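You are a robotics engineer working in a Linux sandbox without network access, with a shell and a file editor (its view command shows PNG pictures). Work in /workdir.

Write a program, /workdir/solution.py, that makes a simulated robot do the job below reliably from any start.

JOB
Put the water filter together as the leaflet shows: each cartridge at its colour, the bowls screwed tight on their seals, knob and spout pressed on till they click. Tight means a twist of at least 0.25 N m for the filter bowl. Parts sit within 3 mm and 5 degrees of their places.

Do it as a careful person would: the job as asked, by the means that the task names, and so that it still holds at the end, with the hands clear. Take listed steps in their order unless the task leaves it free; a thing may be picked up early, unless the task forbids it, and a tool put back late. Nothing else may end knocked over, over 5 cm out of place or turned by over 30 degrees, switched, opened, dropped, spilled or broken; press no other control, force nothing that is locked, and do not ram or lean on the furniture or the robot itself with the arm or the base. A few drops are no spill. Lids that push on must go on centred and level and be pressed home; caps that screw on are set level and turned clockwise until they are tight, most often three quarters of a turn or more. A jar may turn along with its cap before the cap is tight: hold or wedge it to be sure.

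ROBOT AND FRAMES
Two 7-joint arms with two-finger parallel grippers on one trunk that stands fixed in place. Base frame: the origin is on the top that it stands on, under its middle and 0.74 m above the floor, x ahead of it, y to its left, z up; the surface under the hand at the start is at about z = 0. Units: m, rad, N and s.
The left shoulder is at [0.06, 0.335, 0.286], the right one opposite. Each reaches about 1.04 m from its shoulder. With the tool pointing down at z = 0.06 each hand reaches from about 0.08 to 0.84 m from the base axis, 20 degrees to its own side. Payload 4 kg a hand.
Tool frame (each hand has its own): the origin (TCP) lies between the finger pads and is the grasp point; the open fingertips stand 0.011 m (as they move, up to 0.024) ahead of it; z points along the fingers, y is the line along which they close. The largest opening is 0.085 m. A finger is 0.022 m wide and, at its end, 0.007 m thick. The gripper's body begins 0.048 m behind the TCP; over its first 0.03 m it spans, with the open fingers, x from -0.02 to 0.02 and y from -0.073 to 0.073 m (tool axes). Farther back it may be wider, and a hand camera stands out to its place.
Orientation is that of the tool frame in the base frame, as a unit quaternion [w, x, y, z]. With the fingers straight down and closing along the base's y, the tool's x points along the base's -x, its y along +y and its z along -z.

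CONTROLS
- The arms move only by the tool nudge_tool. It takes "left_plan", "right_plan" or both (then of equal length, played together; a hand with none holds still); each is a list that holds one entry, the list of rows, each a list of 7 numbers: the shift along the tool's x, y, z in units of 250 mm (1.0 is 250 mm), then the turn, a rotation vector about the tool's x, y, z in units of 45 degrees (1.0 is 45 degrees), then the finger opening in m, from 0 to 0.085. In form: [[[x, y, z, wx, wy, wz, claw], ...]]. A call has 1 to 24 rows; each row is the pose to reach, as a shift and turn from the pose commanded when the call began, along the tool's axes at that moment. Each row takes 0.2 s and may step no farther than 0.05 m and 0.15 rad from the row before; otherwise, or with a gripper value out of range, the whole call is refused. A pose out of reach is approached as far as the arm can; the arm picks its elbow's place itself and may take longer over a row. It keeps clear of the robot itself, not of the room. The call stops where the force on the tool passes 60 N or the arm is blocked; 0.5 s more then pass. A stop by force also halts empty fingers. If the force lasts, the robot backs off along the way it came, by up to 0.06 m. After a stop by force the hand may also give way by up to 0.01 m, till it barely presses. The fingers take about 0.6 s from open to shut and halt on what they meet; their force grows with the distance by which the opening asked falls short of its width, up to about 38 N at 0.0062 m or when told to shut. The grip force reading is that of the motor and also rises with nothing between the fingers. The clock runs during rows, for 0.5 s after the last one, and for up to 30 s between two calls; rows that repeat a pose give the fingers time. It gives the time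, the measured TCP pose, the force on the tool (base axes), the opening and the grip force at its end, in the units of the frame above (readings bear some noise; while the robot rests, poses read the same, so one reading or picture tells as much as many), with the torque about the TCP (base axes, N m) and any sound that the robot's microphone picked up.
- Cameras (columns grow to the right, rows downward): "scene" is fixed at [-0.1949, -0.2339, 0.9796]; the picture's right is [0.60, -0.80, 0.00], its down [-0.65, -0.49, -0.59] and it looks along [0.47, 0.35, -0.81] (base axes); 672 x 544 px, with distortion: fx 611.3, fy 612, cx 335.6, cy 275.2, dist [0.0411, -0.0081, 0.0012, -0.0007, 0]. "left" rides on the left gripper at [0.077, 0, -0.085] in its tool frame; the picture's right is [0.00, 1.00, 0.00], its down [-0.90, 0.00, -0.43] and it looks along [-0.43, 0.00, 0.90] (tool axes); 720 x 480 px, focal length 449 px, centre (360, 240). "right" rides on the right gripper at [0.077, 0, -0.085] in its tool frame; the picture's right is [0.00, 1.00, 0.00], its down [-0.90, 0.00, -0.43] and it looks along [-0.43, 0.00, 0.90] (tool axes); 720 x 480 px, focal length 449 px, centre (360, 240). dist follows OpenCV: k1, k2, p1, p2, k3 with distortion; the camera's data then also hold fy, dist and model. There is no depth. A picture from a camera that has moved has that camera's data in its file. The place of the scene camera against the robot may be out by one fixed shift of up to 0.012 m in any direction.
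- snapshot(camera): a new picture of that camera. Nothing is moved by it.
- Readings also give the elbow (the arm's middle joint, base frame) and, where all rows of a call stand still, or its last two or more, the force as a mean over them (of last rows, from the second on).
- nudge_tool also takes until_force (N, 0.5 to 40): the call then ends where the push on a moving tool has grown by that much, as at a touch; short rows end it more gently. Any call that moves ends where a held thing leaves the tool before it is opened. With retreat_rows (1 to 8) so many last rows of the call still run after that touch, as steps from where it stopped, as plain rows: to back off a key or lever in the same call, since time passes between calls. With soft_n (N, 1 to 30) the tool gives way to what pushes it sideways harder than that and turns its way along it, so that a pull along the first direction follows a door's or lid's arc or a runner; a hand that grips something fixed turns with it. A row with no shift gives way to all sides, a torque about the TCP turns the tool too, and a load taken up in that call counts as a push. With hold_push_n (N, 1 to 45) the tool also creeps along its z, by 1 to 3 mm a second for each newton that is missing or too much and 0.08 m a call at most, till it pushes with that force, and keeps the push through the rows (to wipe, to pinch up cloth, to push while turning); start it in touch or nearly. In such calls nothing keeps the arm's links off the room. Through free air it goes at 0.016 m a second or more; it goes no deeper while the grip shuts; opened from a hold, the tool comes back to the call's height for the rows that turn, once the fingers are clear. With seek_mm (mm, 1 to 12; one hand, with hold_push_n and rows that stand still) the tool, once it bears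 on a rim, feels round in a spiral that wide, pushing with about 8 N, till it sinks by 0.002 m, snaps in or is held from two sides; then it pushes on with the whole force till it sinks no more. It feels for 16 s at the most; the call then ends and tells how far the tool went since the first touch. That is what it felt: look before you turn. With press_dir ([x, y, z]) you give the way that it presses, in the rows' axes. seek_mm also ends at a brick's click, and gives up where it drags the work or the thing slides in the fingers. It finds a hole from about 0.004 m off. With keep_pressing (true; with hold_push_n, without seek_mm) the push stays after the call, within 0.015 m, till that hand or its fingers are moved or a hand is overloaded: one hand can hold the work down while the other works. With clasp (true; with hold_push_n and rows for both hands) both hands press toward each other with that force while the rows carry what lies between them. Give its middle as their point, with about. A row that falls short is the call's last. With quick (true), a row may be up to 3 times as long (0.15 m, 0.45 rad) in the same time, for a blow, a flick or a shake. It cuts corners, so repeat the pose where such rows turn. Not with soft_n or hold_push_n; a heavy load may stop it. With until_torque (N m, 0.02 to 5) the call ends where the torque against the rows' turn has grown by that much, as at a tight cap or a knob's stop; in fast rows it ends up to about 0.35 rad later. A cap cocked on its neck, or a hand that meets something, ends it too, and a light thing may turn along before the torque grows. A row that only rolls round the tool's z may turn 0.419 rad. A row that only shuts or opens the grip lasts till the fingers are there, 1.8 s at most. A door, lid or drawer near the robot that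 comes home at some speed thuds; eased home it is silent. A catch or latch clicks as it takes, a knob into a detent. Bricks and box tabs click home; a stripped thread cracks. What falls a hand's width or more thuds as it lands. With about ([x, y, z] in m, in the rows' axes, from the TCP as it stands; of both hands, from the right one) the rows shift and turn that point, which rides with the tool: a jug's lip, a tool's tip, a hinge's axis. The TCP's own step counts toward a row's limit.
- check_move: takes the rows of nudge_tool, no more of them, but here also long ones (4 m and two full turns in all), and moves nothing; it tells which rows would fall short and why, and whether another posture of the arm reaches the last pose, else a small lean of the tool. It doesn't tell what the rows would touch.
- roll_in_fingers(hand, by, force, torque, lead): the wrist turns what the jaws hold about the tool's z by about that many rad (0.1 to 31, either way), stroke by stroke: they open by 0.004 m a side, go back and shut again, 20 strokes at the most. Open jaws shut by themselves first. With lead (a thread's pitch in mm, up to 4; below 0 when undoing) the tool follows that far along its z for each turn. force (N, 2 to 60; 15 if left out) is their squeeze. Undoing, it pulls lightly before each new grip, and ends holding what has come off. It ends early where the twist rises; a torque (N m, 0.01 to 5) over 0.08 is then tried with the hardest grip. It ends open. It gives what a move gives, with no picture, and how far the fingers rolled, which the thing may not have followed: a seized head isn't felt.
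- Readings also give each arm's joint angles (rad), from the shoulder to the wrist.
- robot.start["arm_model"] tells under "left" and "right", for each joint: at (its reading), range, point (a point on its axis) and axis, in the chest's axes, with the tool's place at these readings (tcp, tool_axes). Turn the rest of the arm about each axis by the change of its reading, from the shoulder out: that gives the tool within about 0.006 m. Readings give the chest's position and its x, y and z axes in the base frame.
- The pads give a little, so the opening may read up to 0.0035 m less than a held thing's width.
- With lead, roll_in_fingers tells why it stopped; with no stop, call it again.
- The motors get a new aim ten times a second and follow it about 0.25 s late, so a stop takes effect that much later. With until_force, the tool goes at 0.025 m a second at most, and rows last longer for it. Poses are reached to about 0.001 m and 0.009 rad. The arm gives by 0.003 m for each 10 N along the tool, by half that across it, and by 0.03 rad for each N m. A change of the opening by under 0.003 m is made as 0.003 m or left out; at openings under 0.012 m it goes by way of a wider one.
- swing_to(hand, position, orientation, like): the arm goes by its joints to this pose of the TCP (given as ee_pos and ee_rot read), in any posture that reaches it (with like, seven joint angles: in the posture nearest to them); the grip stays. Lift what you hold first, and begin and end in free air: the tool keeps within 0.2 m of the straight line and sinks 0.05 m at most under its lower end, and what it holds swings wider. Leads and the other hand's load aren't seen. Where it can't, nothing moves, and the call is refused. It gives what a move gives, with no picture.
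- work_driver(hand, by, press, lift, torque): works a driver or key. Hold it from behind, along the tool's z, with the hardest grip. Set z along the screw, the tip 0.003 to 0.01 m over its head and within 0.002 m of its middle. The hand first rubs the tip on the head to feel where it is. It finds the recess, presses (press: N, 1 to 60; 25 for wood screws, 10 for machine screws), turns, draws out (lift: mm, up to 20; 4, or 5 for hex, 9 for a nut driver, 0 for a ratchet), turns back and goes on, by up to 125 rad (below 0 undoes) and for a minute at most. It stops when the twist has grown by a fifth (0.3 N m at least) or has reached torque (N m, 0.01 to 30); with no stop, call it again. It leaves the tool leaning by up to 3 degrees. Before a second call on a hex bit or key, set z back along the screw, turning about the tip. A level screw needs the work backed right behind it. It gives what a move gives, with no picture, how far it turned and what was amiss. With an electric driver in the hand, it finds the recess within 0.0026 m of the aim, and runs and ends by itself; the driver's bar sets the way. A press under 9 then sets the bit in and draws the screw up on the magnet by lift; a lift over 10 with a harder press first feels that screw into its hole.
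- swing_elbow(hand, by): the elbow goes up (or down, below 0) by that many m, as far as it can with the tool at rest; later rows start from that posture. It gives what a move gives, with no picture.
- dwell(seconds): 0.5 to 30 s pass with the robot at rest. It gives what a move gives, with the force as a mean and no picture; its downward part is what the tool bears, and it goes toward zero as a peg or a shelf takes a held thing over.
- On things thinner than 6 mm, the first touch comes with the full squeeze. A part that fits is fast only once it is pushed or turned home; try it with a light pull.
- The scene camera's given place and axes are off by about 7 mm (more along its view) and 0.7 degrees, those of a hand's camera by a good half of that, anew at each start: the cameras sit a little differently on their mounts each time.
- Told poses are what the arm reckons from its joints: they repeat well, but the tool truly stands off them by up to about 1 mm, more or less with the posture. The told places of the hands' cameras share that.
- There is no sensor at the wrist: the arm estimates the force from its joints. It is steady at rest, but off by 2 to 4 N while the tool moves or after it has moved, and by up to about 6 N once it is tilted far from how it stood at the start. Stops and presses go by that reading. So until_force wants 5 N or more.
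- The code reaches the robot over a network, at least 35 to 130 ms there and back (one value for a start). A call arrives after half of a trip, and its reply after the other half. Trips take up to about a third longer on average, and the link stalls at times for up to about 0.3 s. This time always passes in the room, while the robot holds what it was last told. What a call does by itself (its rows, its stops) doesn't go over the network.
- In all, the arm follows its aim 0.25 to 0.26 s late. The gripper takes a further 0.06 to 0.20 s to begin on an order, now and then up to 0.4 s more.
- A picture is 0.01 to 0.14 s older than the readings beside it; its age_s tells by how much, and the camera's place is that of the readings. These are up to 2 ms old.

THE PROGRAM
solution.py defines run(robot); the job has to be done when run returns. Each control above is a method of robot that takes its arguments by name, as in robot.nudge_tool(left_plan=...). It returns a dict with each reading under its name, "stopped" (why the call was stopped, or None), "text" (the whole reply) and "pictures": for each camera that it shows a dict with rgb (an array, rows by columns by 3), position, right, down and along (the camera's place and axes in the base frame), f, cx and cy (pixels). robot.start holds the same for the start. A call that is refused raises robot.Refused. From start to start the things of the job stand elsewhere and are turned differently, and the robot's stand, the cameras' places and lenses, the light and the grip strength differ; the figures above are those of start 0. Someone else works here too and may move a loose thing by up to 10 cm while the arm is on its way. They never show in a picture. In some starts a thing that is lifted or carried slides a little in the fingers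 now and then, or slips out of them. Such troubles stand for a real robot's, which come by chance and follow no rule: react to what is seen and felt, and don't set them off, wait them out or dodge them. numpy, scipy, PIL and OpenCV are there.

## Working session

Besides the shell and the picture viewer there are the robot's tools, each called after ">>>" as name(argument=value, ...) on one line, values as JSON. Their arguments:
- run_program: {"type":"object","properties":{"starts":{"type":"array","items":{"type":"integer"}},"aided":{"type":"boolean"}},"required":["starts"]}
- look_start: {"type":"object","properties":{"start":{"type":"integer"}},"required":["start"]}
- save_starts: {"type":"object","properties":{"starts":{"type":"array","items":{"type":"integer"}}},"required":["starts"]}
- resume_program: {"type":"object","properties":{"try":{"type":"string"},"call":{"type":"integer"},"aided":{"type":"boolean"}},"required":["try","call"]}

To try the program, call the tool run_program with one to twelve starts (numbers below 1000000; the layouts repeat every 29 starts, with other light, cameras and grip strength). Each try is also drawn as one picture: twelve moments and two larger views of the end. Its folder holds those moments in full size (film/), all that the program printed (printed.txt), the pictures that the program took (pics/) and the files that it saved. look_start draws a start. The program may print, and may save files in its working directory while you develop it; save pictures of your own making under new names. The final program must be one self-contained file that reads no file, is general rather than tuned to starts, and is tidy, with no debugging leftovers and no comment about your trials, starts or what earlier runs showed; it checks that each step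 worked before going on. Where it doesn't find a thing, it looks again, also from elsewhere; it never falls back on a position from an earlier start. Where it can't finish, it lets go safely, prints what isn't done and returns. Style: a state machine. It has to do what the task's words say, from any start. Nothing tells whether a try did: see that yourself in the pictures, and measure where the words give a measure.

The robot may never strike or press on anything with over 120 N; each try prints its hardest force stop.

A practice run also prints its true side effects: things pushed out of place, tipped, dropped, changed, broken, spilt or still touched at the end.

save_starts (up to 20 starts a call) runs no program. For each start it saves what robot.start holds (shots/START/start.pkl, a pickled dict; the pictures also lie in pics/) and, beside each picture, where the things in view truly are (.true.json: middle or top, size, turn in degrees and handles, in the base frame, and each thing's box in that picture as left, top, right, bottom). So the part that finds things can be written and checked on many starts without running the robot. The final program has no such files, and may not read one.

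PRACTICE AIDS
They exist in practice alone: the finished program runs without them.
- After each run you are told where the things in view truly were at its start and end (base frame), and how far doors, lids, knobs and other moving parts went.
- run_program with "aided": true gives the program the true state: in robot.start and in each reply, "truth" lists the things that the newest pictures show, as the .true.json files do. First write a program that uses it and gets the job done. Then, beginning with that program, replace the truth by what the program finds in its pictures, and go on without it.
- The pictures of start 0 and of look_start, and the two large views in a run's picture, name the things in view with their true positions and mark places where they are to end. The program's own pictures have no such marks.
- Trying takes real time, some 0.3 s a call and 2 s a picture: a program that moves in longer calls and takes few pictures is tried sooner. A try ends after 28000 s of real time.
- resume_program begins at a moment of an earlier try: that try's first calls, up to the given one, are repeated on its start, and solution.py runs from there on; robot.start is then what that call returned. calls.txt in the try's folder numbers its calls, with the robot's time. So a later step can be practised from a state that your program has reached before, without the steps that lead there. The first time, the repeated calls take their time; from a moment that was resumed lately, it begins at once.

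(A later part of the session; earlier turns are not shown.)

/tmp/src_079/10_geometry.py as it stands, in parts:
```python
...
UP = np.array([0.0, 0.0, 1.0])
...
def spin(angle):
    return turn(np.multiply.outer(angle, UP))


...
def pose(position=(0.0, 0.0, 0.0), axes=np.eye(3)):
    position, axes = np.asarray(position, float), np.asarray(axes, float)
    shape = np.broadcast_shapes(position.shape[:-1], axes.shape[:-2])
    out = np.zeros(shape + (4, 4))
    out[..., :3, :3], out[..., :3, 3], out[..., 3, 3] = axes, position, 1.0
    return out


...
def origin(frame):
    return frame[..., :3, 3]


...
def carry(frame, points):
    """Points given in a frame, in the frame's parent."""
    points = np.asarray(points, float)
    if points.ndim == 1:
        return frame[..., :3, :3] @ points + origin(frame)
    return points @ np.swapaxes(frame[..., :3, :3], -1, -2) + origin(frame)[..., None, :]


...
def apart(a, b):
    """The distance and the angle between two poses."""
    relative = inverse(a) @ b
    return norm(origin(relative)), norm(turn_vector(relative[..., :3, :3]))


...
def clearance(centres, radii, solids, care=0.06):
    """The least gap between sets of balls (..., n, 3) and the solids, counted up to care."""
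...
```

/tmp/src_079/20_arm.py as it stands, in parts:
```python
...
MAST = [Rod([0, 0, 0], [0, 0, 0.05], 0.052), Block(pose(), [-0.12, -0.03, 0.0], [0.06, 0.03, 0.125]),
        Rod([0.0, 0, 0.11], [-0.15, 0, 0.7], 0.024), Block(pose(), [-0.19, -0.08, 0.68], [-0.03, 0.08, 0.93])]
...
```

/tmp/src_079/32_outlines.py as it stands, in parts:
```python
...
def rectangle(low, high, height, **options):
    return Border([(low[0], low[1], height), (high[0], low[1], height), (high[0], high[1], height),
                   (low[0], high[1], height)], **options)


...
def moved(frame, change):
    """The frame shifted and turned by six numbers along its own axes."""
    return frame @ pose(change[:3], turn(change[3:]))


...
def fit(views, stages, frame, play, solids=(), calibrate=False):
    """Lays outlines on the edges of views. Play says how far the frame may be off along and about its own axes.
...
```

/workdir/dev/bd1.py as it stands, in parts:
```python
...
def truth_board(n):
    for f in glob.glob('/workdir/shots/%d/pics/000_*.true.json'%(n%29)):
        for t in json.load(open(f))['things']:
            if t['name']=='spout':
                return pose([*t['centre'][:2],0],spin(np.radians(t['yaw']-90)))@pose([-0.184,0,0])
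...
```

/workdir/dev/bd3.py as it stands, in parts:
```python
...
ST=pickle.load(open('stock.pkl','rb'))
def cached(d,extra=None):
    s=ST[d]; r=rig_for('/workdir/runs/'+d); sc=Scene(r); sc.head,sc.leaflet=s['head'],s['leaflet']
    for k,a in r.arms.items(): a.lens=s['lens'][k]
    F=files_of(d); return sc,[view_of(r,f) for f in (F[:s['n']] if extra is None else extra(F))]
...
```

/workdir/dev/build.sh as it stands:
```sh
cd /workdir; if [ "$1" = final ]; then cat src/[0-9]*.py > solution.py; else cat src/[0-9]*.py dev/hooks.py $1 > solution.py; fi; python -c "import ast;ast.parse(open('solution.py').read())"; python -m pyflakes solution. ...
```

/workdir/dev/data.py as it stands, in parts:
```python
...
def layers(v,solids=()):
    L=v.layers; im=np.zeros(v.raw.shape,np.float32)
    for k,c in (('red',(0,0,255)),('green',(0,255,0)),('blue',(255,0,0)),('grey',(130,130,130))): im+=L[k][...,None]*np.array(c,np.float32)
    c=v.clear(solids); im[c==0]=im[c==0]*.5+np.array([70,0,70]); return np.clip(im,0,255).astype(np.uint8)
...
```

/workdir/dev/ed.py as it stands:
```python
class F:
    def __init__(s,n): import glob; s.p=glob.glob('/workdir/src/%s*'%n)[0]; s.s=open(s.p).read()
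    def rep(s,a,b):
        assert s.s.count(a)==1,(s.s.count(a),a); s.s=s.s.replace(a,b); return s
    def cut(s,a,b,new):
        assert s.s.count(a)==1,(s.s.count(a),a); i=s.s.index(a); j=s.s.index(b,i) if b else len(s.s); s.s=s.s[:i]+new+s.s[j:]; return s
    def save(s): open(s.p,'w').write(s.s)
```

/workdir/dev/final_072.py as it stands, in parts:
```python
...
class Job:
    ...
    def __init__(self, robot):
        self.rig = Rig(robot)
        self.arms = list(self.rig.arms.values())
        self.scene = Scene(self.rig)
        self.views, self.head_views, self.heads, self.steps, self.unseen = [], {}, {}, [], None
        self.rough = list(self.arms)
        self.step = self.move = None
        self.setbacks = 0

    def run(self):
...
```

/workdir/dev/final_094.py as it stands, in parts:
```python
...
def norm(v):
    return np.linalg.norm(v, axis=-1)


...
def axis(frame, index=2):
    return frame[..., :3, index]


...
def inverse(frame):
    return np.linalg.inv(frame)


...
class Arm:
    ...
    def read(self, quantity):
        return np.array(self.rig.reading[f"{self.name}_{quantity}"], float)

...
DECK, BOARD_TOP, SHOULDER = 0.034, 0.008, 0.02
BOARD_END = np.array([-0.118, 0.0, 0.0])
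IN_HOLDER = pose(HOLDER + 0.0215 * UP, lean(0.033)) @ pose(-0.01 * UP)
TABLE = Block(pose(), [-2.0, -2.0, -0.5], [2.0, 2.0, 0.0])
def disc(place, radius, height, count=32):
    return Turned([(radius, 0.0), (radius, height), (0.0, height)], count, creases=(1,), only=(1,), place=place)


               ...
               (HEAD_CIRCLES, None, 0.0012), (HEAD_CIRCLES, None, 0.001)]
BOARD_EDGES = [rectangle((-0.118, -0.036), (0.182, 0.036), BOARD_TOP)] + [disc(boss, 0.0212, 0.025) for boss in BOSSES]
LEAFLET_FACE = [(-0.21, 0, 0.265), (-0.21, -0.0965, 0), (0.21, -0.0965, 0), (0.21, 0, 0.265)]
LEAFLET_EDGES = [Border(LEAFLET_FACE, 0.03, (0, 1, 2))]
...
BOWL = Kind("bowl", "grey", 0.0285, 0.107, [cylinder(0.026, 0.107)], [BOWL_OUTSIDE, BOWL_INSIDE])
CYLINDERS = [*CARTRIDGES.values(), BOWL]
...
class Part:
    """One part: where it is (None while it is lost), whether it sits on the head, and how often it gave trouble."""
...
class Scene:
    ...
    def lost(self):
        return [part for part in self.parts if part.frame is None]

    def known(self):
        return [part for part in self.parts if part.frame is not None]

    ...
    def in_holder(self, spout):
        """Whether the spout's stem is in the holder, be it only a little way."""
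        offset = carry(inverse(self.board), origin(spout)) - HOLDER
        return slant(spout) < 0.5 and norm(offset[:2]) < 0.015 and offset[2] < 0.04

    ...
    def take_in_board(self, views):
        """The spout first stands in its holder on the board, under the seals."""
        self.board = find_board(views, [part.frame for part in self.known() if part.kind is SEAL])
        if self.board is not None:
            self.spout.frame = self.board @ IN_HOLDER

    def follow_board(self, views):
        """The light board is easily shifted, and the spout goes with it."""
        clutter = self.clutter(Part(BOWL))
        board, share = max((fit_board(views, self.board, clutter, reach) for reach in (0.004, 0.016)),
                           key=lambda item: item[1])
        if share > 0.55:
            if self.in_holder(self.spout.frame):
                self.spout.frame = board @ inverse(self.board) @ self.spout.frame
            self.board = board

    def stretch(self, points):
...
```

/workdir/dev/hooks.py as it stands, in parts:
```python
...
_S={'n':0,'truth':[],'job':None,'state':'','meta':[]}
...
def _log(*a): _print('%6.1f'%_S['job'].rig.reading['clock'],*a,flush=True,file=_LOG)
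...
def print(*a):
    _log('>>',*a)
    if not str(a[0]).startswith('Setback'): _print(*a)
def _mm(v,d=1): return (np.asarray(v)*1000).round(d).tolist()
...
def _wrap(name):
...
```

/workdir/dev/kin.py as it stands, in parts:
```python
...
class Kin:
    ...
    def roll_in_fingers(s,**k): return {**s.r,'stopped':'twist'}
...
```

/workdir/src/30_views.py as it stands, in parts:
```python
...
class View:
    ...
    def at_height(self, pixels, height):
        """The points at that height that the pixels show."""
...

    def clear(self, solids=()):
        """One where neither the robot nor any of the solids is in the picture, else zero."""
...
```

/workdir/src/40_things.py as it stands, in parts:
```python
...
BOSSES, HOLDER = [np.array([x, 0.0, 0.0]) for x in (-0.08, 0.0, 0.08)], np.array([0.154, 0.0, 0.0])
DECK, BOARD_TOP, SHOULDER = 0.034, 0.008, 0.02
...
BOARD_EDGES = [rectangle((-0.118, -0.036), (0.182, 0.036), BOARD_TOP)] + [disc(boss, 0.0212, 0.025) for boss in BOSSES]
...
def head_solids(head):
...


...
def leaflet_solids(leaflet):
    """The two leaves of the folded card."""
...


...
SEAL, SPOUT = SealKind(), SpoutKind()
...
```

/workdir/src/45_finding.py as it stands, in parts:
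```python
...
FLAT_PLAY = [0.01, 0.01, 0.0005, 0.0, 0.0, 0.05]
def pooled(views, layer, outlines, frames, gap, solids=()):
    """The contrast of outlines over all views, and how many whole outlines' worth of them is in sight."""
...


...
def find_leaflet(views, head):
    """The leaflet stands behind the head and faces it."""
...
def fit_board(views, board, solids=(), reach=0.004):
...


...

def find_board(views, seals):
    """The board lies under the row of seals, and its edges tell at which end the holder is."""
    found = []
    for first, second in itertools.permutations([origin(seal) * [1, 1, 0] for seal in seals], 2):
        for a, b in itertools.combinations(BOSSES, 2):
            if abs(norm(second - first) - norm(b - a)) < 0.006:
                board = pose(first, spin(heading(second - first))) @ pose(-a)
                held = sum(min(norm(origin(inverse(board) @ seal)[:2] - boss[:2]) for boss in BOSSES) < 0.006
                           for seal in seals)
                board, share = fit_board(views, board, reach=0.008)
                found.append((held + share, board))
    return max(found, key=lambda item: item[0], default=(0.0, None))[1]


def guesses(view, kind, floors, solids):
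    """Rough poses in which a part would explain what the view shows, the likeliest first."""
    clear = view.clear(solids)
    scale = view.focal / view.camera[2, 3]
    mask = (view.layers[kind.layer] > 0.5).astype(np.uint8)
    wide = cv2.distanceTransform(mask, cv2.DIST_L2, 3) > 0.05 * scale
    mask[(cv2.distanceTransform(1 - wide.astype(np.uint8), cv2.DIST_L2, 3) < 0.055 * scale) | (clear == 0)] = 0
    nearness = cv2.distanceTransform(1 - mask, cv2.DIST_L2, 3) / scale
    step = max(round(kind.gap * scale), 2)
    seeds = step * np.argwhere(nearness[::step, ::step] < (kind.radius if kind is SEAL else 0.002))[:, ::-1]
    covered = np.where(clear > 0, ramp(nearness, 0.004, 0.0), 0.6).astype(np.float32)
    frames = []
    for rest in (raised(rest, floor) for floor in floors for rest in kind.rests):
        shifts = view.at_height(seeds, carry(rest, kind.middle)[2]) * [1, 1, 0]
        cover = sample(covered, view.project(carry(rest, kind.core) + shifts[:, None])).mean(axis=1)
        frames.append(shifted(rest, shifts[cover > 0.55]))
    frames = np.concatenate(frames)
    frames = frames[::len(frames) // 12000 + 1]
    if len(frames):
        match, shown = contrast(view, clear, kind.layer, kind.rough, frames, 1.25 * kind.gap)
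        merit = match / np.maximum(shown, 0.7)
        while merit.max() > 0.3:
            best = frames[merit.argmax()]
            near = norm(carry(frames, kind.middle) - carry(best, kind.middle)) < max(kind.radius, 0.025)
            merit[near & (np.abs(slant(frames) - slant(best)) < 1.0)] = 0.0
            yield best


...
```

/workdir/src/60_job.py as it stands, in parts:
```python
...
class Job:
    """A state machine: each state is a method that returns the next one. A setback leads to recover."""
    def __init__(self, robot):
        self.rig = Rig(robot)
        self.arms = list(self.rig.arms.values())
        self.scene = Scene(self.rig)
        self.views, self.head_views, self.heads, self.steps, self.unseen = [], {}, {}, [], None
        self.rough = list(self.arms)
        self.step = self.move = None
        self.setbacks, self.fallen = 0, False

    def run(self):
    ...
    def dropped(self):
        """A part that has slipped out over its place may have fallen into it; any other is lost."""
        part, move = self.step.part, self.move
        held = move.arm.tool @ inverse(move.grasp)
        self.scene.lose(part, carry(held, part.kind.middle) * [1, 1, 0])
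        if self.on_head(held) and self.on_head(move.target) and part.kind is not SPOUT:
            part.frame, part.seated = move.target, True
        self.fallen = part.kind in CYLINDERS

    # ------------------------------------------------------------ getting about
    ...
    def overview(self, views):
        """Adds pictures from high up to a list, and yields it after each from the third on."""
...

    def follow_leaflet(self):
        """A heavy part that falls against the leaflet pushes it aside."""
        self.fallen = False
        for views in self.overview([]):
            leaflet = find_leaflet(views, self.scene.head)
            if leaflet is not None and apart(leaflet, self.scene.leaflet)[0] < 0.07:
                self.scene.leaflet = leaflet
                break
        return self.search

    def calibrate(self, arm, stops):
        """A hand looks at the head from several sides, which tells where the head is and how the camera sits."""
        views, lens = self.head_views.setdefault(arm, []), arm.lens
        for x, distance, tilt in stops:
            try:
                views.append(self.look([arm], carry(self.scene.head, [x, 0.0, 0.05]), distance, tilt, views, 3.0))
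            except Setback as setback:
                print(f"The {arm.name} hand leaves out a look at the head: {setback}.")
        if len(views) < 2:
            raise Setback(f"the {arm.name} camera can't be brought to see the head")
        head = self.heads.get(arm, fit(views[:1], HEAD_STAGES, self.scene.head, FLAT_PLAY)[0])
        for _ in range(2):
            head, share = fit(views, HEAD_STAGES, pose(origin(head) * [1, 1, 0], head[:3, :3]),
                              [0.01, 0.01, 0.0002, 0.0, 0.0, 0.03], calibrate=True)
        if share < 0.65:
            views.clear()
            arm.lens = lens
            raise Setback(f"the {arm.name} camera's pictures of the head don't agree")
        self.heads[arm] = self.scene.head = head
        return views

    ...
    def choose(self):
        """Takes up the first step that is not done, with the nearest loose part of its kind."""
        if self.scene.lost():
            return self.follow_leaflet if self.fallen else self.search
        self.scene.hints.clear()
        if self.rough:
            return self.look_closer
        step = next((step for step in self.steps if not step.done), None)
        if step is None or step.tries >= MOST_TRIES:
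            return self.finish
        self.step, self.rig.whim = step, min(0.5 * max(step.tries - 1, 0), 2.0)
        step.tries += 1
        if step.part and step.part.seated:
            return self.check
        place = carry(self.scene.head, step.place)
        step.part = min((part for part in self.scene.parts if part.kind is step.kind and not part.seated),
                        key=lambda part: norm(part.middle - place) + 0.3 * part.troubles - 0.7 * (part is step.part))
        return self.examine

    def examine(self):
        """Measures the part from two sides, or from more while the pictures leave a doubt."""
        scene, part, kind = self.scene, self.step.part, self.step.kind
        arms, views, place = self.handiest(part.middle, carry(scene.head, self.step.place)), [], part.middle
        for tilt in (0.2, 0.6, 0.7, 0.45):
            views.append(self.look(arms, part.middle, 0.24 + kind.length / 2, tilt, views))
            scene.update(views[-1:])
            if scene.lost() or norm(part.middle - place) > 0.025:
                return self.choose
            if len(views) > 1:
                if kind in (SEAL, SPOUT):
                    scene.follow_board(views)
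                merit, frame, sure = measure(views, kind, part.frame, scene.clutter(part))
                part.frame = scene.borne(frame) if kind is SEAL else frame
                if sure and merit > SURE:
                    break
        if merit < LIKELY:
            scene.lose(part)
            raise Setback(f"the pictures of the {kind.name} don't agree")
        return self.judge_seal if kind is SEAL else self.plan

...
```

View /workdir/view/m.png

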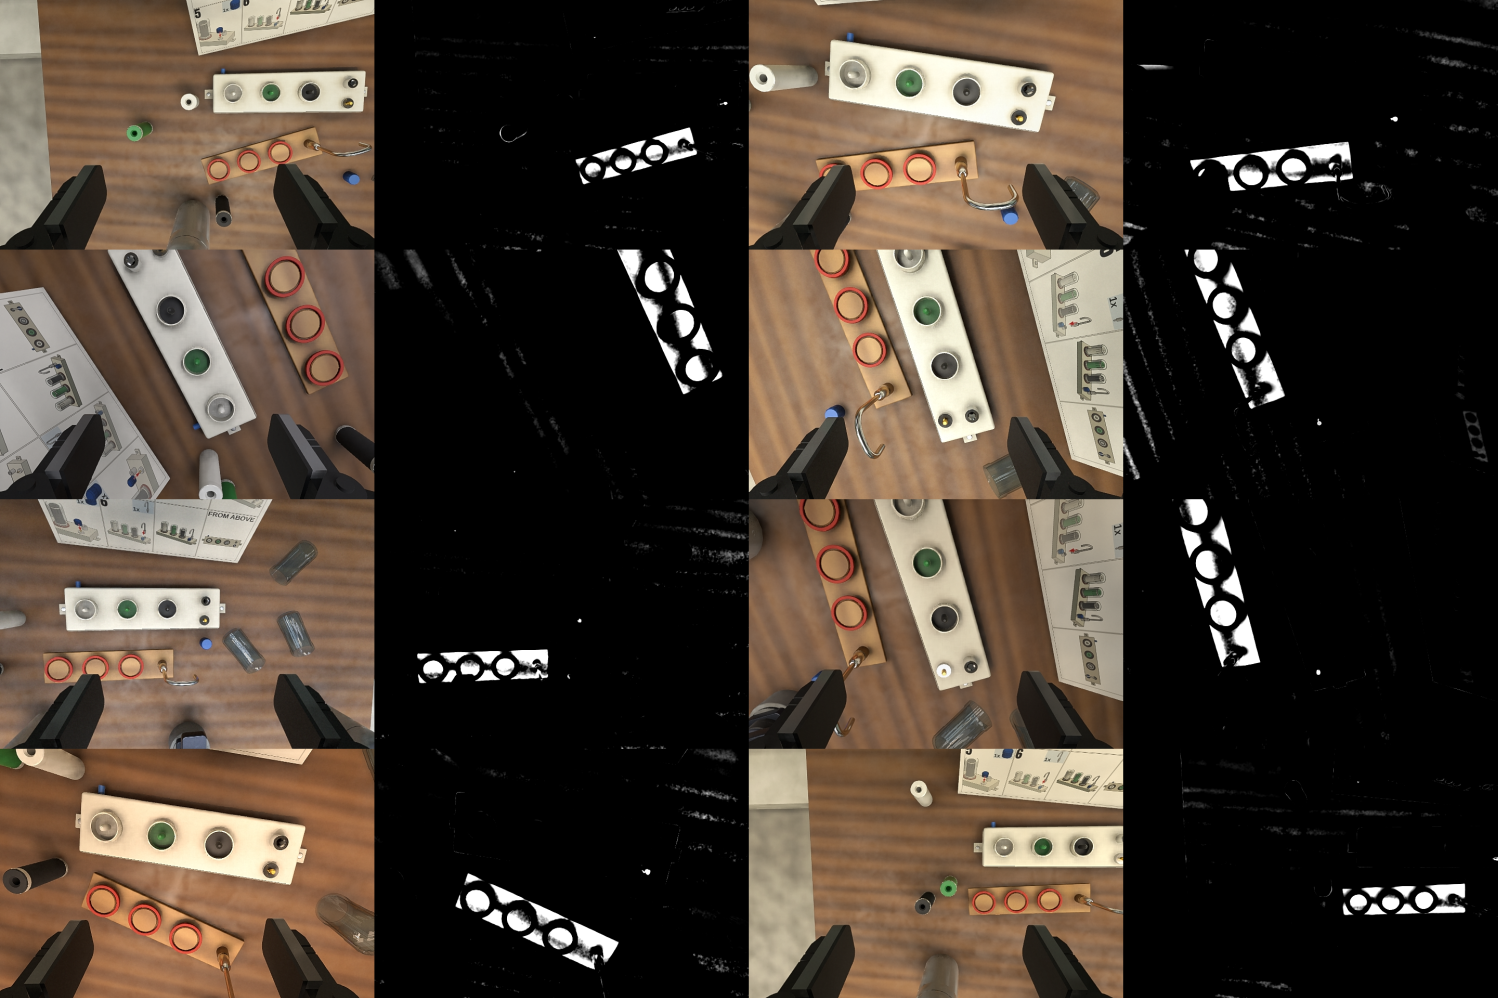

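```bash
cd /workdir/dev; cat > bd5.py <<'EOF'
from bd3 import *
from multiprocessing import Pool
MID=np.array([0.032,0,0])
def rect(views,solids):
    spots=[]
    for view in views:
        wood=cv2.blur(view.layers['pine']*view.clear(solids),(41,41))[::4,::4]
        spots.append(view.at_height(4*np.argwhere(wood>0.35)[:,::-1],BOARD_TOP))
    spots=np.unique(np.round(np.concatenate(spots)/0.008),axis=0)*[0.008,0.008,0]
    if not len(spots): return None
    frames=pose(spots[:,None],spin(np.arange(60)*np.pi/60)).reshape(-1,4,4)@pose(-MID)
    match,shown=pooled(views,'pine',[rectangle((-0.118,-0.036),(0.182,0.036),BOARD_TOP,spacing=0.025)],frames,0.007,solids)
    best=np.argmax(match*shown/(shown+0.3))
    return frames[best],match[best],shown[best],len(frames)
def ways(views,frame,solids):
    out=[]
    for b in frame,frame@pose(2*MID,spin(np.pi)):
        b,share=fit_board(views,b,solids,0.008)
        discs=fit(views,[(BOARD_EDGES[1:],None,0.001)],b,[1e-5,0,0,0,0,0],solids)[1]
        red=pooled(views,'red',SEAL.outline,b@pose(np.array(BOSSES)+SHOULDER*UP),0.003,solids)[0].mean()
        out.append((b,share,discs,red))
    return out
def job(d):
    sc,V=cached(d); T=truth_board(int(d.split('start')[-1])); solids=head_solids(sc.head)[:1]+leaflet_solids(sc.leaflet)
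    t=time.time(); r=rect(V,solids); t=time.time()-t
    W=sorted(ways(V,r[0],solids),key=lambda w:apart(w[0],T)[1])
    return d,r[1],r[2],r[3],t,*apart(W[0][0],T),*W[0][1:],*W[1][1:]
if __name__=='__main__':
    with Pool(2) as P: R=P.map(job,list(ST),1)
    A=np.array([r[1:] for r in R]); np.set_printoptions(suppress=True,linewidth=200)
    print('match shown n t dist ang share discs red | share discs red')
    print(np.percentile(A,[0,2,10,50,90,100],axis=0).round(3))
    print(np.percentile(A[:,6:9]-A[:,9:12],[0,2,10,50,100],axis=0).round(3))
    for r in R:
        if r[5]>0.01 or r[6]>.05: print(r[0],np.round(r[1:],3))
EOF
time python bd5.py
```

```text
match shown n t dist ang share discs red | share discs red
[[    0.517     4.071 18300.        0.777     0.        0.        0.518     0.527     0.49      0.373     0.173     0.053]
 [    0.545     4.375 19008.        0.832     0.        0.        0.587     0.584     0.569     0.38      0.183     0.059]
 [    0.566     4.608 19950.        0.906     0.001     0.001     0.62      0.624     0.669     0.418     0.201     0.064]
 [    0.627     4.998 20940.        1.026     0.002     0.006     0.724     0.736     0.856     0.459     0.254     0.073]
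 [    0.67      5.568 21960.        1.295     0.004     0.014     0.802     0.832     0.961     0.544     0.487     0.485]
 [    0.727     5.909 27240.        1.602     0.006     0.023     0.92      0.928     0.995     0.672     0.682     0.662]]
[[ 0.088  0.067 -0.007]
 [ 0.098  0.11   0.238]
 [ 0.15   0.225  0.324]
 [ 0.258  0.475  0.733]
 [ 0.365  0.687  0.924]]
real	1m38.087s
user	2m55.362s
sys	0m1.381s
```

```bash
cd /workdir/dev; cat > bd6.py <<'EOF'
from bd5 import *
def ways2(views,frame,solids):
    frame=fit(views,[(BOARD_EDGES[:1],'pine',r) for r in(0.008,0.004)],frame,FLAT_PLAY,solids)[0]
    out=[]
    for b in frame,frame@pose(2*MID,spin(np.pi)):
        b,share=fit_board(views,b,solids)
        red=pooled(views,'red',SEAL.outline,b@pose(np.array(BOSSES)+SHOULDER*UP),0.003,solids)[0].mean()
        out.append((b,share,red))
    return out
def job(d):
    sc,V=cached(d); T=truth_board(int(d.split('start')[-1])); solids=head_solids(sc.head)[:1]+leaflet_solids(sc.leaflet)
    r=rect(V,solids)
    W=sorted(ways2(V,r[0],solids),key=lambda w:apart(w[0],T)[1])
    return d,r[1],r[2],*apart(W[0][0],T),*W[0][1:],*W[1][1:]
def job2(d):
    sc,V=cached(d,lambda F:F[7::3]); T=truth_board(int(d.split('start')[-1])); solids=head_solids(sc.head)[:1]+leaflet_solids(sc.leaflet)
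    out=[]
    for i,v in enumerate(V):
        t=time.time(); r=rect([v],solids)
        if r is None: continue
        W=sorted(ways2([v],r[0],solids),key=lambda w:-w[1]-w[2])
        out.append((d,v.name,r[1],r[2],*apart(W[0][0],T),*W[0][1:],*W[1][1:],time.time()-t))
    return out
if __name__=='__main__':
    np.set_printoptions(suppress=True,linewidth=200)
    with Pool(2) as P: R=P.map(job,list(ST),1)
    A=np.array([r[1:] for r in R])
    print('match shown dist ang share red | share red')
    print(np.percentile(A,[0,2,10,50,90,100],axis=0).round(3))
    print(np.percentile(A[:,4:6]-A[:,6:8],[0,2,10,50,100],axis=0).round(3))
    with Pool(2) as P: R=sum(P.map(job2,[d for d in ST if d[:3] in('091','093','094') and '616' not in d],1),[])
    pickle.dump(R,open('/tmp/bd6.pkl','wb')); A=np.array([r[2:] for r in R]); print(len(A),A[:,-1].max())
    good=(A[:,2]<0.02)&(A[:,3]<0.12)
    for sh in(0.5,0.6,0.7,0.8):
      for ma in (0.4,0.5):
        for mg in(0.0,0.05,0.1):
            ok=(A[:,0]>ma)&(A[:,1]>sh)&(A[:,4]+A[:,5]-A[:,6]-A[:,7]>mg)
            print(sh,ma,mg,(ok&good).sum(),(ok&~good).sum())
EOF
time python bd6.py
```

```text
match shown dist ang share red | share red
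[[0.517 4.071 0.001 0.    0.522 0.517 0.334 0.057]
 [0.545 4.375 0.001 0.    0.569 0.565 0.382 0.059]
 [0.566 4.608 0.001 0.001 0.625 0.704 0.415 0.063]
 [0.627 4.998 0.002 0.005 0.728 0.878 0.454 0.069]
 [0.67  5.568 0.004 0.013 0.81  0.97  0.504 0.075]
 [0.727 5.909 0.006 0.028 0.921 0.996 0.565 0.098]]
[[0.131 0.442]
 [0.155 0.482]
 [0.203 0.633]
 [0.269 0.811]
 [0.358 0.925]]
773 0.4812886714935303
0.5 0.4 0.0 217 189
0.5 0.4 0.05 208 102
0.5 0.4 0.1 198 55
0.5 0.5 0.0 216 160
0.5 0.5 0.05 207 84
0.5 0.5 0.1 197 47
0.6 0.4 0.0 170 118
0.6 0.4 0.05 161 66
0.6 0.4 0.1 153 36
0.6 0.5 0.0 170 97
0.6 0.5 0.05 161 53
0.6 0.5 0.1 153 30
0.7 0.4 0.0 133 59
0.7 0.4 0.05 126 31
0.7 0.4 0.1 119 17
0.7 0.5 0.0 133 46
0.7 0.5 0.05 126 23
0.7 0.5 0.1 119 12
0.8 0.4 0.0 99 25
0.8 0.4 0.05 92 15
0.8 0.4 0.1 86 8
0.8 0.5 0.0 99 20
0.8 0.5 0.05 92 12
0.8 0.5 0.1 86 6
real	2m46.682s
user	4m47.968s
sys	0m5.715s
```

```bash
cd /workdir; grep -B1 "roll_in" runs/094_start614/calls.txt | tr '\n' ';'; echo; cat runs/0[5-9]*/log.txt | grep "  roll" | sed -E 's/^ *[0-9.]+ +roll +[-0-9.eNon]+ //; s/ z [-0-9.]+//; s/[0-9]+\.[0-9]+/N/g' | sort | uniq -c | sort -rn | head; grep -l "is not tight" runs/*/printed.txt | wc -l; grep -h "is not tight" runs/0[5-9]*/printed.txt; grep -l "is not tight" runs/0[5-9]*/log.txt
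```

```text
375 636.2 s nudge_tool;376 685.1 s roll_in_fingers;377 742.6 s roll_in_fingers;378 800.9 s roll_in_fingers;379 859.5 s roll_in_fingers;--;390 872.3 s nudge_tool;391 912.5 s roll_in_fingers;--;402 925.3 s nudge_tool;403 975.9 s roll_in_fingers;404 1018.2 s roll_in_fingers;--;444 1086.9 s nudge_tool;445 1135.5 s roll_in_fingers;446 1178.5 s roll_in_fingers;--;485 1242.2 s nudge_tool;486 1291.8 s roll_in_fingers;487 1331.8 s roll_in_fingers;
    179 the twist at the wrist rose to the torque asked for 
    179 None 
6
The bowl at the white neck is not tight; its top stands 0.0000 m high.
The bowl at the green neck is not tight; its top stands 0.0036 m high.
The bowl at the white neck is not tight; its top stands -0.0004 m high.
```

```bash
cd /workdir; cat > solution.py <<'EOF'
def run(robot):
    s = robot.start
    hand = min(("left", "right"), key=lambda h: s[h + "_ee_pos"][2])
    def show(r):
        print({k: v for k, v in r.items() if k.startswith(hand) and "joint" not in k and "elbow" not in k}, r.get("clock"), r.get("stopped"), r.get("fingers rolled"), r.get("heard"))
        print([l for l in r["text"].splitlines() if not l.startswith(("left_", "right_", "chest", "clock"))])
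    show(s)
    for torque, by in ((0.55, 3), (0.45, 3), (0.4, 3), (0.3, 3)):
        print("torque", torque)
        show(robot.roll_in_fingers(hand=hand, by=by, force=20, torque=torque, lead=3))
EOF
```

```text
(no output)
```

>>> resume_program(try="094_start614", call=377)

```text
start 614: the program ran to its end; ended at 826 s after 4 calls; force stops 0; side effects: none; picture: runs/095_start614/film.png
truly, at the start (base frame, m): rubber seal middle [0.271, 0.286, 0.023], turned -95.0 degrees; white cartridge middle [0.505, 0.273, 0.052], turned 111.0 degrees; rubber seal middle [0.264, 0.207, 0.023], turned -95.0 degrees; green cartridge middle [0.37, 0.518, 0.052], turned -95.0 degrees; rubber seal middle [0.257, 0.127, 0.023], turned -95.0 degrees; black cartridge middle [0.352, 0.343, 0.052], turned -20.0 degrees; filter bowl middle [0.167, -0.168, 0.028], turned 8.0 degrees; filter bowl middle [0.485, -0.14, 0.028], turned -33.0 degrees; filter bowl middle [0.341, -0.212, 0.028], turned -72.0 degrees; spout middle [0.248, 0.023, 0.086], turned -5.0 degrees; tap knob middle [0.282, -0.074, 0.013], turned -175.0 degrees; leaflet middle [0.665, 0.073, 0.133], turned -88.0 degrees; parts board middle [0.261, 0.175, 0.016], turned -95.0 degrees
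truly, at the end (base frame, m): rubber seal middle [0.394, 0.052, 0.037], turned -102.0 degrees; white cartridge middle [0.395, 0.228, 0.086], turned 101.0 degrees; rubber seal middle [0.395, 0.229, 0.037], turned -157.0 degrees; green cartridge middle [0.396, 0.14, 0.086], turned -150.0 degrees; rubber seal middle [0.395, 0.14, 0.037], turned -136.0 degrees; black cartridge middle [0.396, 0.052, 0.086], turned -111.0 degrees; filter bowl middle [0.167, -0.168, 0.028], turned 8.0 degrees; filter bowl middle [0.396, 0.229, 0.093], turned 85.0 degrees; filter bowl middle [0.341, -0.212, 0.028], turned -72.0 degrees; spout middle [0.248, 0.023, 0.086], turned -5.0 degrees; tap knob middle [0.282, -0.074, 0.013], turned -175.0 degrees; parts board middle [0.261, 0.175, 0.016], turned -95.0 degrees; leaflet middle [0.665, 0.073, 0.133], turned -88.0 degrees
{'left_ee_pos': [0.3922, 0.2277, 0.1397], 'left_ee_rot': [0.006, -0.293, 0.956, -0.004], 'left_contact_force': [0.0, -0.2, 0.0], 'left_mean force': [-0.08, -0.22, -0.08], 'left_torque': [0.07, -0.05, -0.04], 'left_grip_width': 0.0699, 'left_finger_force': 0.1} 742.6 None 12.008 None
['fingers rolled: 12.008', 'strokes: 5']
torque 0.55
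{'left_ee_pos': [0.3929, 0.2264, 0.1406], 'left_ee_rot': [0.006, 0.154, 0.988, -0.007], 'left_contact_force': [-0.5, 0.3, -0.3], 'left_mean force': [-0.4, 0.25, -0.31], 'left_torque': [-0.12, -0.14, 0.06], 'left_grip_width': 0.0695, 'left_finger_force': 0.0} 760.1 None 3.002 None
['fingers rolled: 3.002', 'strokes: 3']
torque 0.45
{'left_ee_pos': [0.3943, 0.2268, 0.1412], 'left_ee_rot': [0.006, 0.09, 0.996, -0.003], 'left_contact_force': [-0.2, 0.5, 1.3], 'left_mean force': [-0.24, 0.44, 1.22], 'left_torque': [-0.06, -0.01, -0.08], 'left_grip_width': 0.0695, 'left_finger_force': 0.0} 784.5 None 3.002 None
['fingers rolled: 3.002', 'strokes: 3']
torque 0.4
{'left_ee_pos': [0.3946, 0.2278, 0.1418], 'left_ee_rot': [0.007, 0.517, 0.856, -0.001], 'left_contact_force': [0.1, 0.1, 1.3], 'left_mean force': [-0.3, 0.03, 1.27], 'left_torque': [0.04, -0.08, 0.05], 'left_grip_width': 0.0693, 'left_finger_force': 0.0} 801.6 None 3.002 None
['fingers rolled: 3.002', 'strokes: 2']
torque 0.3
{'left_ee_pos': [0.3947, 0.2293, 0.1425], 'left_ee_rot': [0.005, 0.459, 0.889, -0.004], 'left_contact_force': [0.6, 0.1, 0.2], 'left_mean force': [0.45, 0.15, 0.24], 'left_torque': [-0.02, 0.0, -0.07], 'left_grip_width': 0.0703, 'left_finger_force': 0.0} 826.0 None 3.002 None
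['fingers rolled: 3.002', 'strokes: 3']
```

```bash
cd /workdir; cp dev/final_094.py solution.py; cd dev; cat > e1_tmp.py <<'EOF'
from ed import F
import re
F('40').rep('''BOARD_END = np.array([-0.118, 0.0, 0.0])
''','''BOARD_END, BOARD_MIDDLE = np.array([-0.118, 0.0, 0.0]), np.array([0.032, 0.0, 0.0])
''').rep('''BOARD_EDGES = [rectangle((-0.118, -0.036), (0.182, 0.036), BOARD_TOP)] + [disc(boss, 0.0212, 0.025) for boss in BOSSES]
''','''BOARD_PLANK = [rectangle((-0.118, -0.036), (0.182, 0.036), BOARD_TOP)]
BOARD_EDGES = BOARD_PLANK + [disc(boss, 0.0212, 0.025) for boss in BOSSES]
''').save()
s=open('../src/45_finding.py').read()
old=s[s.index('def find_board(views, seals):'):s.index('def guesses(')]
F('45').rep(old,'''def find_plank(views, solids, before):
    """The board is of lighter wood than the table. It counts as moved only if another place fits clearly better."""
    woods = [cv2.blur(view.layers["pine"] * view.clear(solids), (41, 41))[::4, ::4] > 0.35 for view in views]
    spots = np.vstack([view.at_height(4 * np.argwhere(wood)[:, ::-1], BOARD_TOP) for view, wood in zip(views, woods)])
    spots = np.unique(np.round(spots / 0.008), axis=0) * [0.008, 0.008, 0.0]
    if not len(spots):
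        return None
    middles = pose(spots[::len(spots) // 800 + 1, None], spin(np.arange(60) * np.pi / 60)).reshape(-1, 4, 4)
    frames = np.concatenate([middles @ pose(-BOARD_MIDDLE), np.reshape([] if before is None else before, (-1, 4, 4))])
    match, shown = pooled(views, "pine", BOARD_PLANK, frames, 0.007, solids)
    merit = match * shown / (shown + 0.3)
    best = np.argmax(merit)
    if match[best] < 0.45 or shown[best] < 1.0:
        return None
    if before is not None and merit[best] < merit[-1] + 0.15:
        return before
    return fit(views, [(BOARD_PLANK, "pine", reach) for reach in (0.008, 0.004)], frames[best], FLAT_PLAY, solids)[0]


def find_board(views, solids, before=None):
    """The seals on its bosses tell which way round the board lies; later it lies much as it did before."""
    plank = find_plank(views, solids, before)
    if plank is None or plank is before:
        return plank
    ways = np.stack([plank, plank @ pose(2 * BOARD_MIDDLE, spin(np.pi))])
    if before is None:
        seals = ways[:, None] @ pose(np.array(BOSSES) + SHOULDER * UP)
        merits = np.array([pooled(views, "red", SEAL.outline, row, 0.003, solids)[0].mean() for row in seals])
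    else:
        merits = axis(ways, 0) @ axis(before, 0)
    return fit_board(views, ways[merits.argmax()], solids)[0] if np.ptp(merits) > 0.25 else None


''').save()
f=F('50')
f.rep('''        self.board = find_board(views, [part.frame for part in self.known() if part.kind is SEAL])
        if self.board is not None:
            self.spout.frame = self.board @ IN_HOLDER

    def follow_board(self, views):
        """The light board is easily shifted, and the spout goes with it."""
        clutter = self.clutter(Part(BOWL))
        board, share = max((fit_board(views, self.board, clutter, reach) for reach in (0.004, 0.016)),
                           key=lambda item: item[1])
        if share > 0.55:
            if self.in_holder(self.spout.frame):
                self.spout.frame = board @ inverse(self.board) @ self.spout.frame
            self.board = board
''','''        self.board = find_board(views, self.clutter(Part(BOWL)))
        if self.board is not None:
            self.spout.frame = self.board @ IN_HOLDER

    def move_board(self, board):
        """The light board is easily shifted, and the spout goes with it."""
        if self.spout.frame is not None and self.in_holder(self.spout.frame):
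            self.spout.frame = board @ inverse(self.board) @ self.spout.frame
        self.board = board

    def follow_board(self, views):
        clutter = self.clutter(Part(BOWL))
        board, share = max((fit_board(views, self.board, clutter, reach) for reach in (0.004, 0.016)),
                           key=lambda item: item[1])
        if share > 0.55:
            self.move_board(board)

    def follow_props(self, views):
        """Takes in where views from high up show the leaflet and the board; returns whether they show both."""
        leaflet, board = find_leaflet(views, self.head), find_board(views, self.clutter(Part(BOWL)), self.board)
        if seen := leaflet is not None and apart(leaflet, self.leaflet)[0] < 0.12:
            self.leaflet = leaflet
        if board is not None:
            self.move_board(board)
        return seen and board is not None
''').save()
f=F('60')
f.rep('''        self.setbacks, self.fallen = 0, False
''','''        self.setbacks = 0
''').rep('''        self.fallen = part.kind in CYLINDERS
''','')
s=open('../src/60_job.py').read()
f.rep(s[s.index('    def follow_leaflet(self):'):s.index('    def calibrate(self')],'''    def look_round(self):
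        """Where a part has gone astray, the leaflet or the board may have been pushed aside as well."""
        for views in self.overview([]):
            if self.scene.follow_props(views):
                break
        return self.search

''')
f.rep('''            return self.follow_leaflet if self.fallen else self.search
''','''            return self.look_round
''').rep('''            if scene.lost() or norm(part.middle - place) > 0.025:
                return self.choose
''','''            if scene.lost() or norm(part.middle - place) > 0.025:
                return self.look_round
''').save()
EOF
python e1_tmp.py; rm e1_tmp.py; cd ..; sh dev/build.sh final; python dev/lint.py; cp solution.py /tmp/new.py; cp dev/final_094.py solution.py; grep -n "fallen\|follow_leaflet" src/*.py dev/o_*.py dev/hooks.py dev/mkres.py; cat dev/o_lf.py dev/o_drop.py dev/o_d5.py dev/o_cap.py
```

```text
lines 2550 longest 120
src/60_job.py:47:        """A part that has slipped out over its place may have fallen into it; any other is lost."""
src/60_job.py:278:        """A seal lies round its boss, or free, or it has fallen round a neck, whose seal it then becomes."""
dev/o_fall.py:3:    _sv(self); self.fallen=True
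dev/o_lf.py:1:_fl=Job.follow_leaflet
dev/o_lf.py:2:def follow_leaflet(self):
dev/o_lf.py:3:    a=self.scene.leaflet; _S['state']='follow_leaflet'; n=len(_S['meta']); r=_fl(self); b=self.scene.leaflet
dev/o_lf.py:5:    _log('follow_leaflet pics',len(_S['meta'])-n,'same' if a is b else 'moved %s'%_mm(origin(inverse(a)@b),0),'err',t and _mm(carry(inverse(b),t[-1]['centre'])[:2],0)); return r
dev/o_lf.py:6:Job.follow_leaflet=follow_leaflet
_fl=Job.follow_leaflet
def follow_leaflet(self):
    a=self.scene.leaflet; _S['state']='follow_leaflet'; n=len(_S['meta']); r=_fl(self); b=self.scene.leaflet
    t=[t for x in _S['meta'][n:] for t in x['truth'] if 'leaflet' in t['name']]
    _log('follow_leaflet pics',len(_S['meta'])-n,'same' if a is b else 'moved %s'%_mm(origin(inverse(a)@b),0),'err',t and _mm(carry(inverse(b),t[-1]['centre'])[:2],0)); return r
Job.follow_leaflet=follow_leaflet
for _n_ in ('judge_seal','shove','look_for_bowl'): _wrap(_n_)
# forced slips: (kind name, when); when: 'lift', a share of the carry, or 'over'
import os as _os
_DROPS=[('spout','lift'),('spout',0.5),('spout','over'),('knob',0.5),('knob','over'),('bowl',0.5),('bowl','over'),('white','over'),('black',0.7),('seal',0.6),('seal','over'),('green',0.4)]
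_S['drop']=None
_run2=run
def run(robot):
    p=robot.start['pictures']['scene']['rgb']
    _S['drop']=list(_DROPSEL(robot))
    _run2(robot)
def _slip(job):
    arm=job.move.arm; _S['drop'].pop(0); arm.load=NO_LOAD; arm.grip(HANDLING[job.step.kind].opening+0.01); _log('   FORCED SLIP at',_mm(origin(arm.tool),0)); raise Slip('forced')
def _due(job): return _S['drop'] and _S['drop'][0][0] in job.step.kind.name
_bring=Job.bring
def bring(self):
    if _due(self):
        w=_S['drop'][0][1]; arm=self.move.arm
        if w=='lift': _slip(self)
        if w!='over':
            def play(path,*a,**k):
                del arm.play; Arm.play(arm,path[:max(int(len(path)*w),1)],*a,**k); _slip(self)
            def swing(posture):
                del arm.swing; Arm.swing(arm,arm.joints+w*(posture-arm.joints)); _slip(self)
            self.park(arm.other); arm.play=play; arm.swing=swing
            try: return _bring(self)
            finally: arm.__dict__.pop('play',None); arm.__dict__.pop('swing',None)
    return _bring(self)
Job.bring=bring
_lower=Job.lower
def lower(self):
    if _due(self): _slip(self)
    return _lower(self)
Job.lower=lower
import os as _os,re as _re,random as _rd
_n=int((_re.findall(r'start(\d+)',_os.getcwd()) or [0])[0])
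_r=_rd.Random(_n)
_DROPSEL=lambda r:[(k,_r.choice(['lift',0.15,0.3,0.45,0.6,0.75])) for k in ('white','green','black','bowl','bowl','bowl')]
_DROPSEL=lambda r:[(k,_r.choice(['lift',0.15,0.3,0.45,0.6,0.75])) for k in ('cartridge','cartridge','cartridge','bowl','bowl','bowl')]
ONLY=lambda q:q.kind not in(KNOB,SPOUT)
MOST_TRIES=14
def choose(self):
    return self.finish if self.rig.reading['clock']>3400 else _choose(self)
Job.choose=choose
def look(self,*a,**k):
    if _S['state']=='search' and _S.get('looks',0)>90: raise Setback('dev cap')
    r=_look(self,*a,**k)
    if _S['state']=='search': _S['looks']=_S.get('looks',0)+1
    return r
Job.look=look
_due0=_due
def _due(job): return _due0(job) and job.step.name not in _S.setdefault('had',[])
_slip0=_slip
def _slip(job): _S['had'].append(job.step.name); _slip0(job)
_al=appraise_leaning
def appraise_leaning(views,kind,frame,solids):
    r=_al(views,kind,frame,solids)
    if r[0]>0.5: _log('   LEAN',kind.name,len(views),'%.2f'%r[0],_err(kind,r[1]))
    return r
MOST_TRIES=5
_choose=Job.choose
def choose(self):
    return self.finish if self.rig.reading['clock']>2000 else _choose(self)
Job.choose=choose
_look=Job.look
def look(self,*a,**k):
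    if _S['state']=='search' and _S.get('looks',0)>30: raise Setback('dev cap')
    r=_look(self,*a,**k)
    if _S['state']=='search': _S['looks']=_S.get('looks',0)+1
    return r
Job.look=look
```

```bash
cd /workdir/dev; cat > e1_tmp.py <<'EOF'
from ed import F
s=open('../src/45_finding.py').read()
old=s[s.index('def find_plank('):s.index('def guesses(')]
F('45').rep(old,'''def plank_poses(views, solids):
    """Rough poses of the board, wherever the views show wood that is lighter than the table's."""
    woods = [cv2.blur(view.layers["pine"] * view.clear(solids), (41, 41))[::4, ::4] > 0.35 for view in views]
    spots = np.vstack([view.at_height(4 * np.argwhere(wood)[:, ::-1], BOARD_TOP) for view, wood in zip(views, woods)])
    spots = np.unique(np.round(spots / 0.008), axis=0) * [0.008, 0.008, 0.0]
    middles = pose(spots[::len(spots) // 800 + 1, None], spin(np.arange(60) * np.pi / 60))
    return middles.reshape(-1, 4, 4) @ pose(-BOARD_MIDDLE)


def find_board(views, solids, before=None):
    """The seals on its bosses tell which way round the board lies; later on, it lies much as it did before."""
    def merits(frames):
        match, shown = pooled(views, "pine", BOARD_PLANK, frames, 0.007, solids)
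        return match * shown / (shown + 0.3)

    planks = plank_poses(views, solids)
    if not len(planks) or (merit := merits(planks)).max() < 0.38:
        return None
    if before is not None and merit.max() < merits(before[None])[0] + 0.05:
        return before
    stages = [(BOARD_PLANK, "pine", reach) for reach in (0.008, 0.004)]
    plank = fit(views, stages, planks[merit.argmax()], FLAT_PLAY, solids)[0]
    ways = np.stack([plank, plank @ pose(2 * BOARD_MIDDLE, spin(np.pi))])
    if before is None:
        rows = ways[:, None] @ pose(np.array(BOSSES) + SHOULDER * UP)
        votes = np.array([pooled(views, "red", SEAL.outline, row, 0.003, solids)[0].mean() for row in rows])
    else:
        votes = axis(ways, 0) @ axis(before, 0)
    return fit_board(views, ways[votes.argmax()], solids)[0] if np.ptp(votes) > 0.25 else None


''').save()
F('50').rep('apart(leaflet, self.leaflet)[0] < 0.12','apart(leaflet, self.leaflet)[0] < 0.07').save()
EOF
python e1_tmp.py; rm e1_tmp.py; cat > bd7.py <<'EOF'
from bd3 import *
from multiprocessing import Pool
def job(d):
    sc,V=cached(d); T=truth_board(int(d.split('start')[-1])); solids=sc.clutter(Part(BOWL))
    t=time.time(); b=find_board(V,solids); t=time.time()-t
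    out=[t,*(apart(b,T) if b is not None else (9,9))]
    ch=np.random.default_rng(hash(d)%1000); W=V[:3]
    same=find_board(W,solids,b); out+=[float(same is b),*(apart(same,T) if same is not None else (9,9))]
    off=T@pose(ch.uniform(0.02,0.1)*axis(spin(ch.uniform(0,7)),0),spin(ch.uniform(-.5,.5)*ch.integers(2)))
    r=find_board(W,solids,off); out+=[*(apart(r,T) if r is not None else (9,9))]
    return d,*out
if __name__=='__main__':
    np.set_printoptions(suppress=True,linewidth=200)
    with Pool(2) as P: R=P.map(job,list(ST),1)
    A=np.array([r[1:] for r in R]); print('t first(d,a) same(is,d,a) moved(d,a)')
    print(np.percentile(A,[0,2,10,50,90,98,100],axis=0).round(3))
    for r in R:
        if max(r[2],r[5],r[7])>.008: print(r[0],np.round(r[1:],3))
EOF
time python bd7.py
```

```text
t first(d,a) same(is,d,a) moved(d,a)
[[1.732 0.001 0.    0.    0.001 0.    0.001 0.   ]
 [1.78  0.001 0.001 0.    0.001 0.001 0.001 0.   ]
 [1.878 0.001 0.001 1.    0.001 0.001 0.001 0.001]
 [2.156 0.002 0.005 1.    0.002 0.006 0.003 0.006]
 [3.425 0.004 0.013 1.    0.004 0.016 0.007 0.019]
 [5.636 0.005 0.018 1.    9.    9.    9.    9.   ]
 [5.966 0.006 0.028 1.    9.    9.    9.    9.   ]]
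066_start511 [1.982 0.003 0.008 0.    9.    9.    9.    9.   ]
067_start528 [1.884 0.003 0.016 1.    0.003 0.016 0.022 0.007]
086_start559 [1.752 0.002 0.002 0.    9.    9.    9.    9.   ]
086_start564 [1.779 0.006 0.028 0.    9.    9.    9.    9.   ]
086_start567 [2.086 0.002 0.002 1.    0.002 0.002 0.071 0.002]
087_start573 [2.359 0.003 0.002 0.    9.    9.    9.    9.   ]
090_start582 [2.117 0.003 0.011 1.    0.003 0.011 0.032 0.003]
091_start586 [4.35  0.002 0.005 0.    9.    9.    9.    9.   ]
real	4m11.357s
user	6m21.519s
sys	0m1.896s
```

```bash
cd /workdir; cat > dev/o_lf.py <<'EOF'
_lr=Job.look_round
def look_round(self):
    a,c=self.scene.leaflet,self.scene.board; _S['state']='look_round'; n=len(_S['meta']); r=_lr(self); b,d=self.scene.leaflet,self.scene.board
    _log('look_round pics',len(_S['meta'])-n,'leaflet','same' if a is b else 'moved %s'%_mm(origin(inverse(a)@b),0),'board','same' if c is d else 'moved %s'%np.round(apart(c,d),3),
         'from first %s'%np.round(apart(_S['board0'],d),3) if 'board0' in _S else ''); return r
Job.look_round=look_round
for _n_ in ('judge_seal','shove','look_for_bowl'): _wrap(_n_)
EOF
cat > dev/o_bd.py <<'EOF'
import os as _os,re as _re
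_n=int((_re.findall(r'start(\d+)',_os.getcwd()) or [0])[0]); _r=np.random.default_rng(_n)
_k=[0]
def ONLY(q):
    _k[0]+=1
    return q.kind is SPOUT or (_n%2 and _k[0]==2)
_ch=Job.choose
def choose(self):
    sc=self.scene
    if not self.rough and 'board0' not in _S:
        _S['board0']=b=sc.board
        for _ in range(200):
            new=b@pose(_r.uniform(0.04,0.1)*axis(spin(_r.uniform(0,7)),0),spin(_r.uniform(-.35,.35)))
            pts=carry(new,[[x,y,0.02] for x in np.linspace(-.118,.182,7) for y in(-.036,.036)])
            if clearance(pts,0.0,head_solids(sc.head)+MAST)>0.01: break
        for p in sc.parts:
            if p.kind in(SEAL,SPOUT): p.frame=new@inverse(b)@p.frame
        sc.board=new; _log('BELIEF SHIFTED',_mm(origin(inverse(b)@new),0),np.round(apart(b,new),3))
    return _ch(self)
Job.choose=choose
EOF
sh dev/build.sh "dev/o_cap.py dev/o_lf.py dev/o_bd.py"
```

```text
(no output)
```

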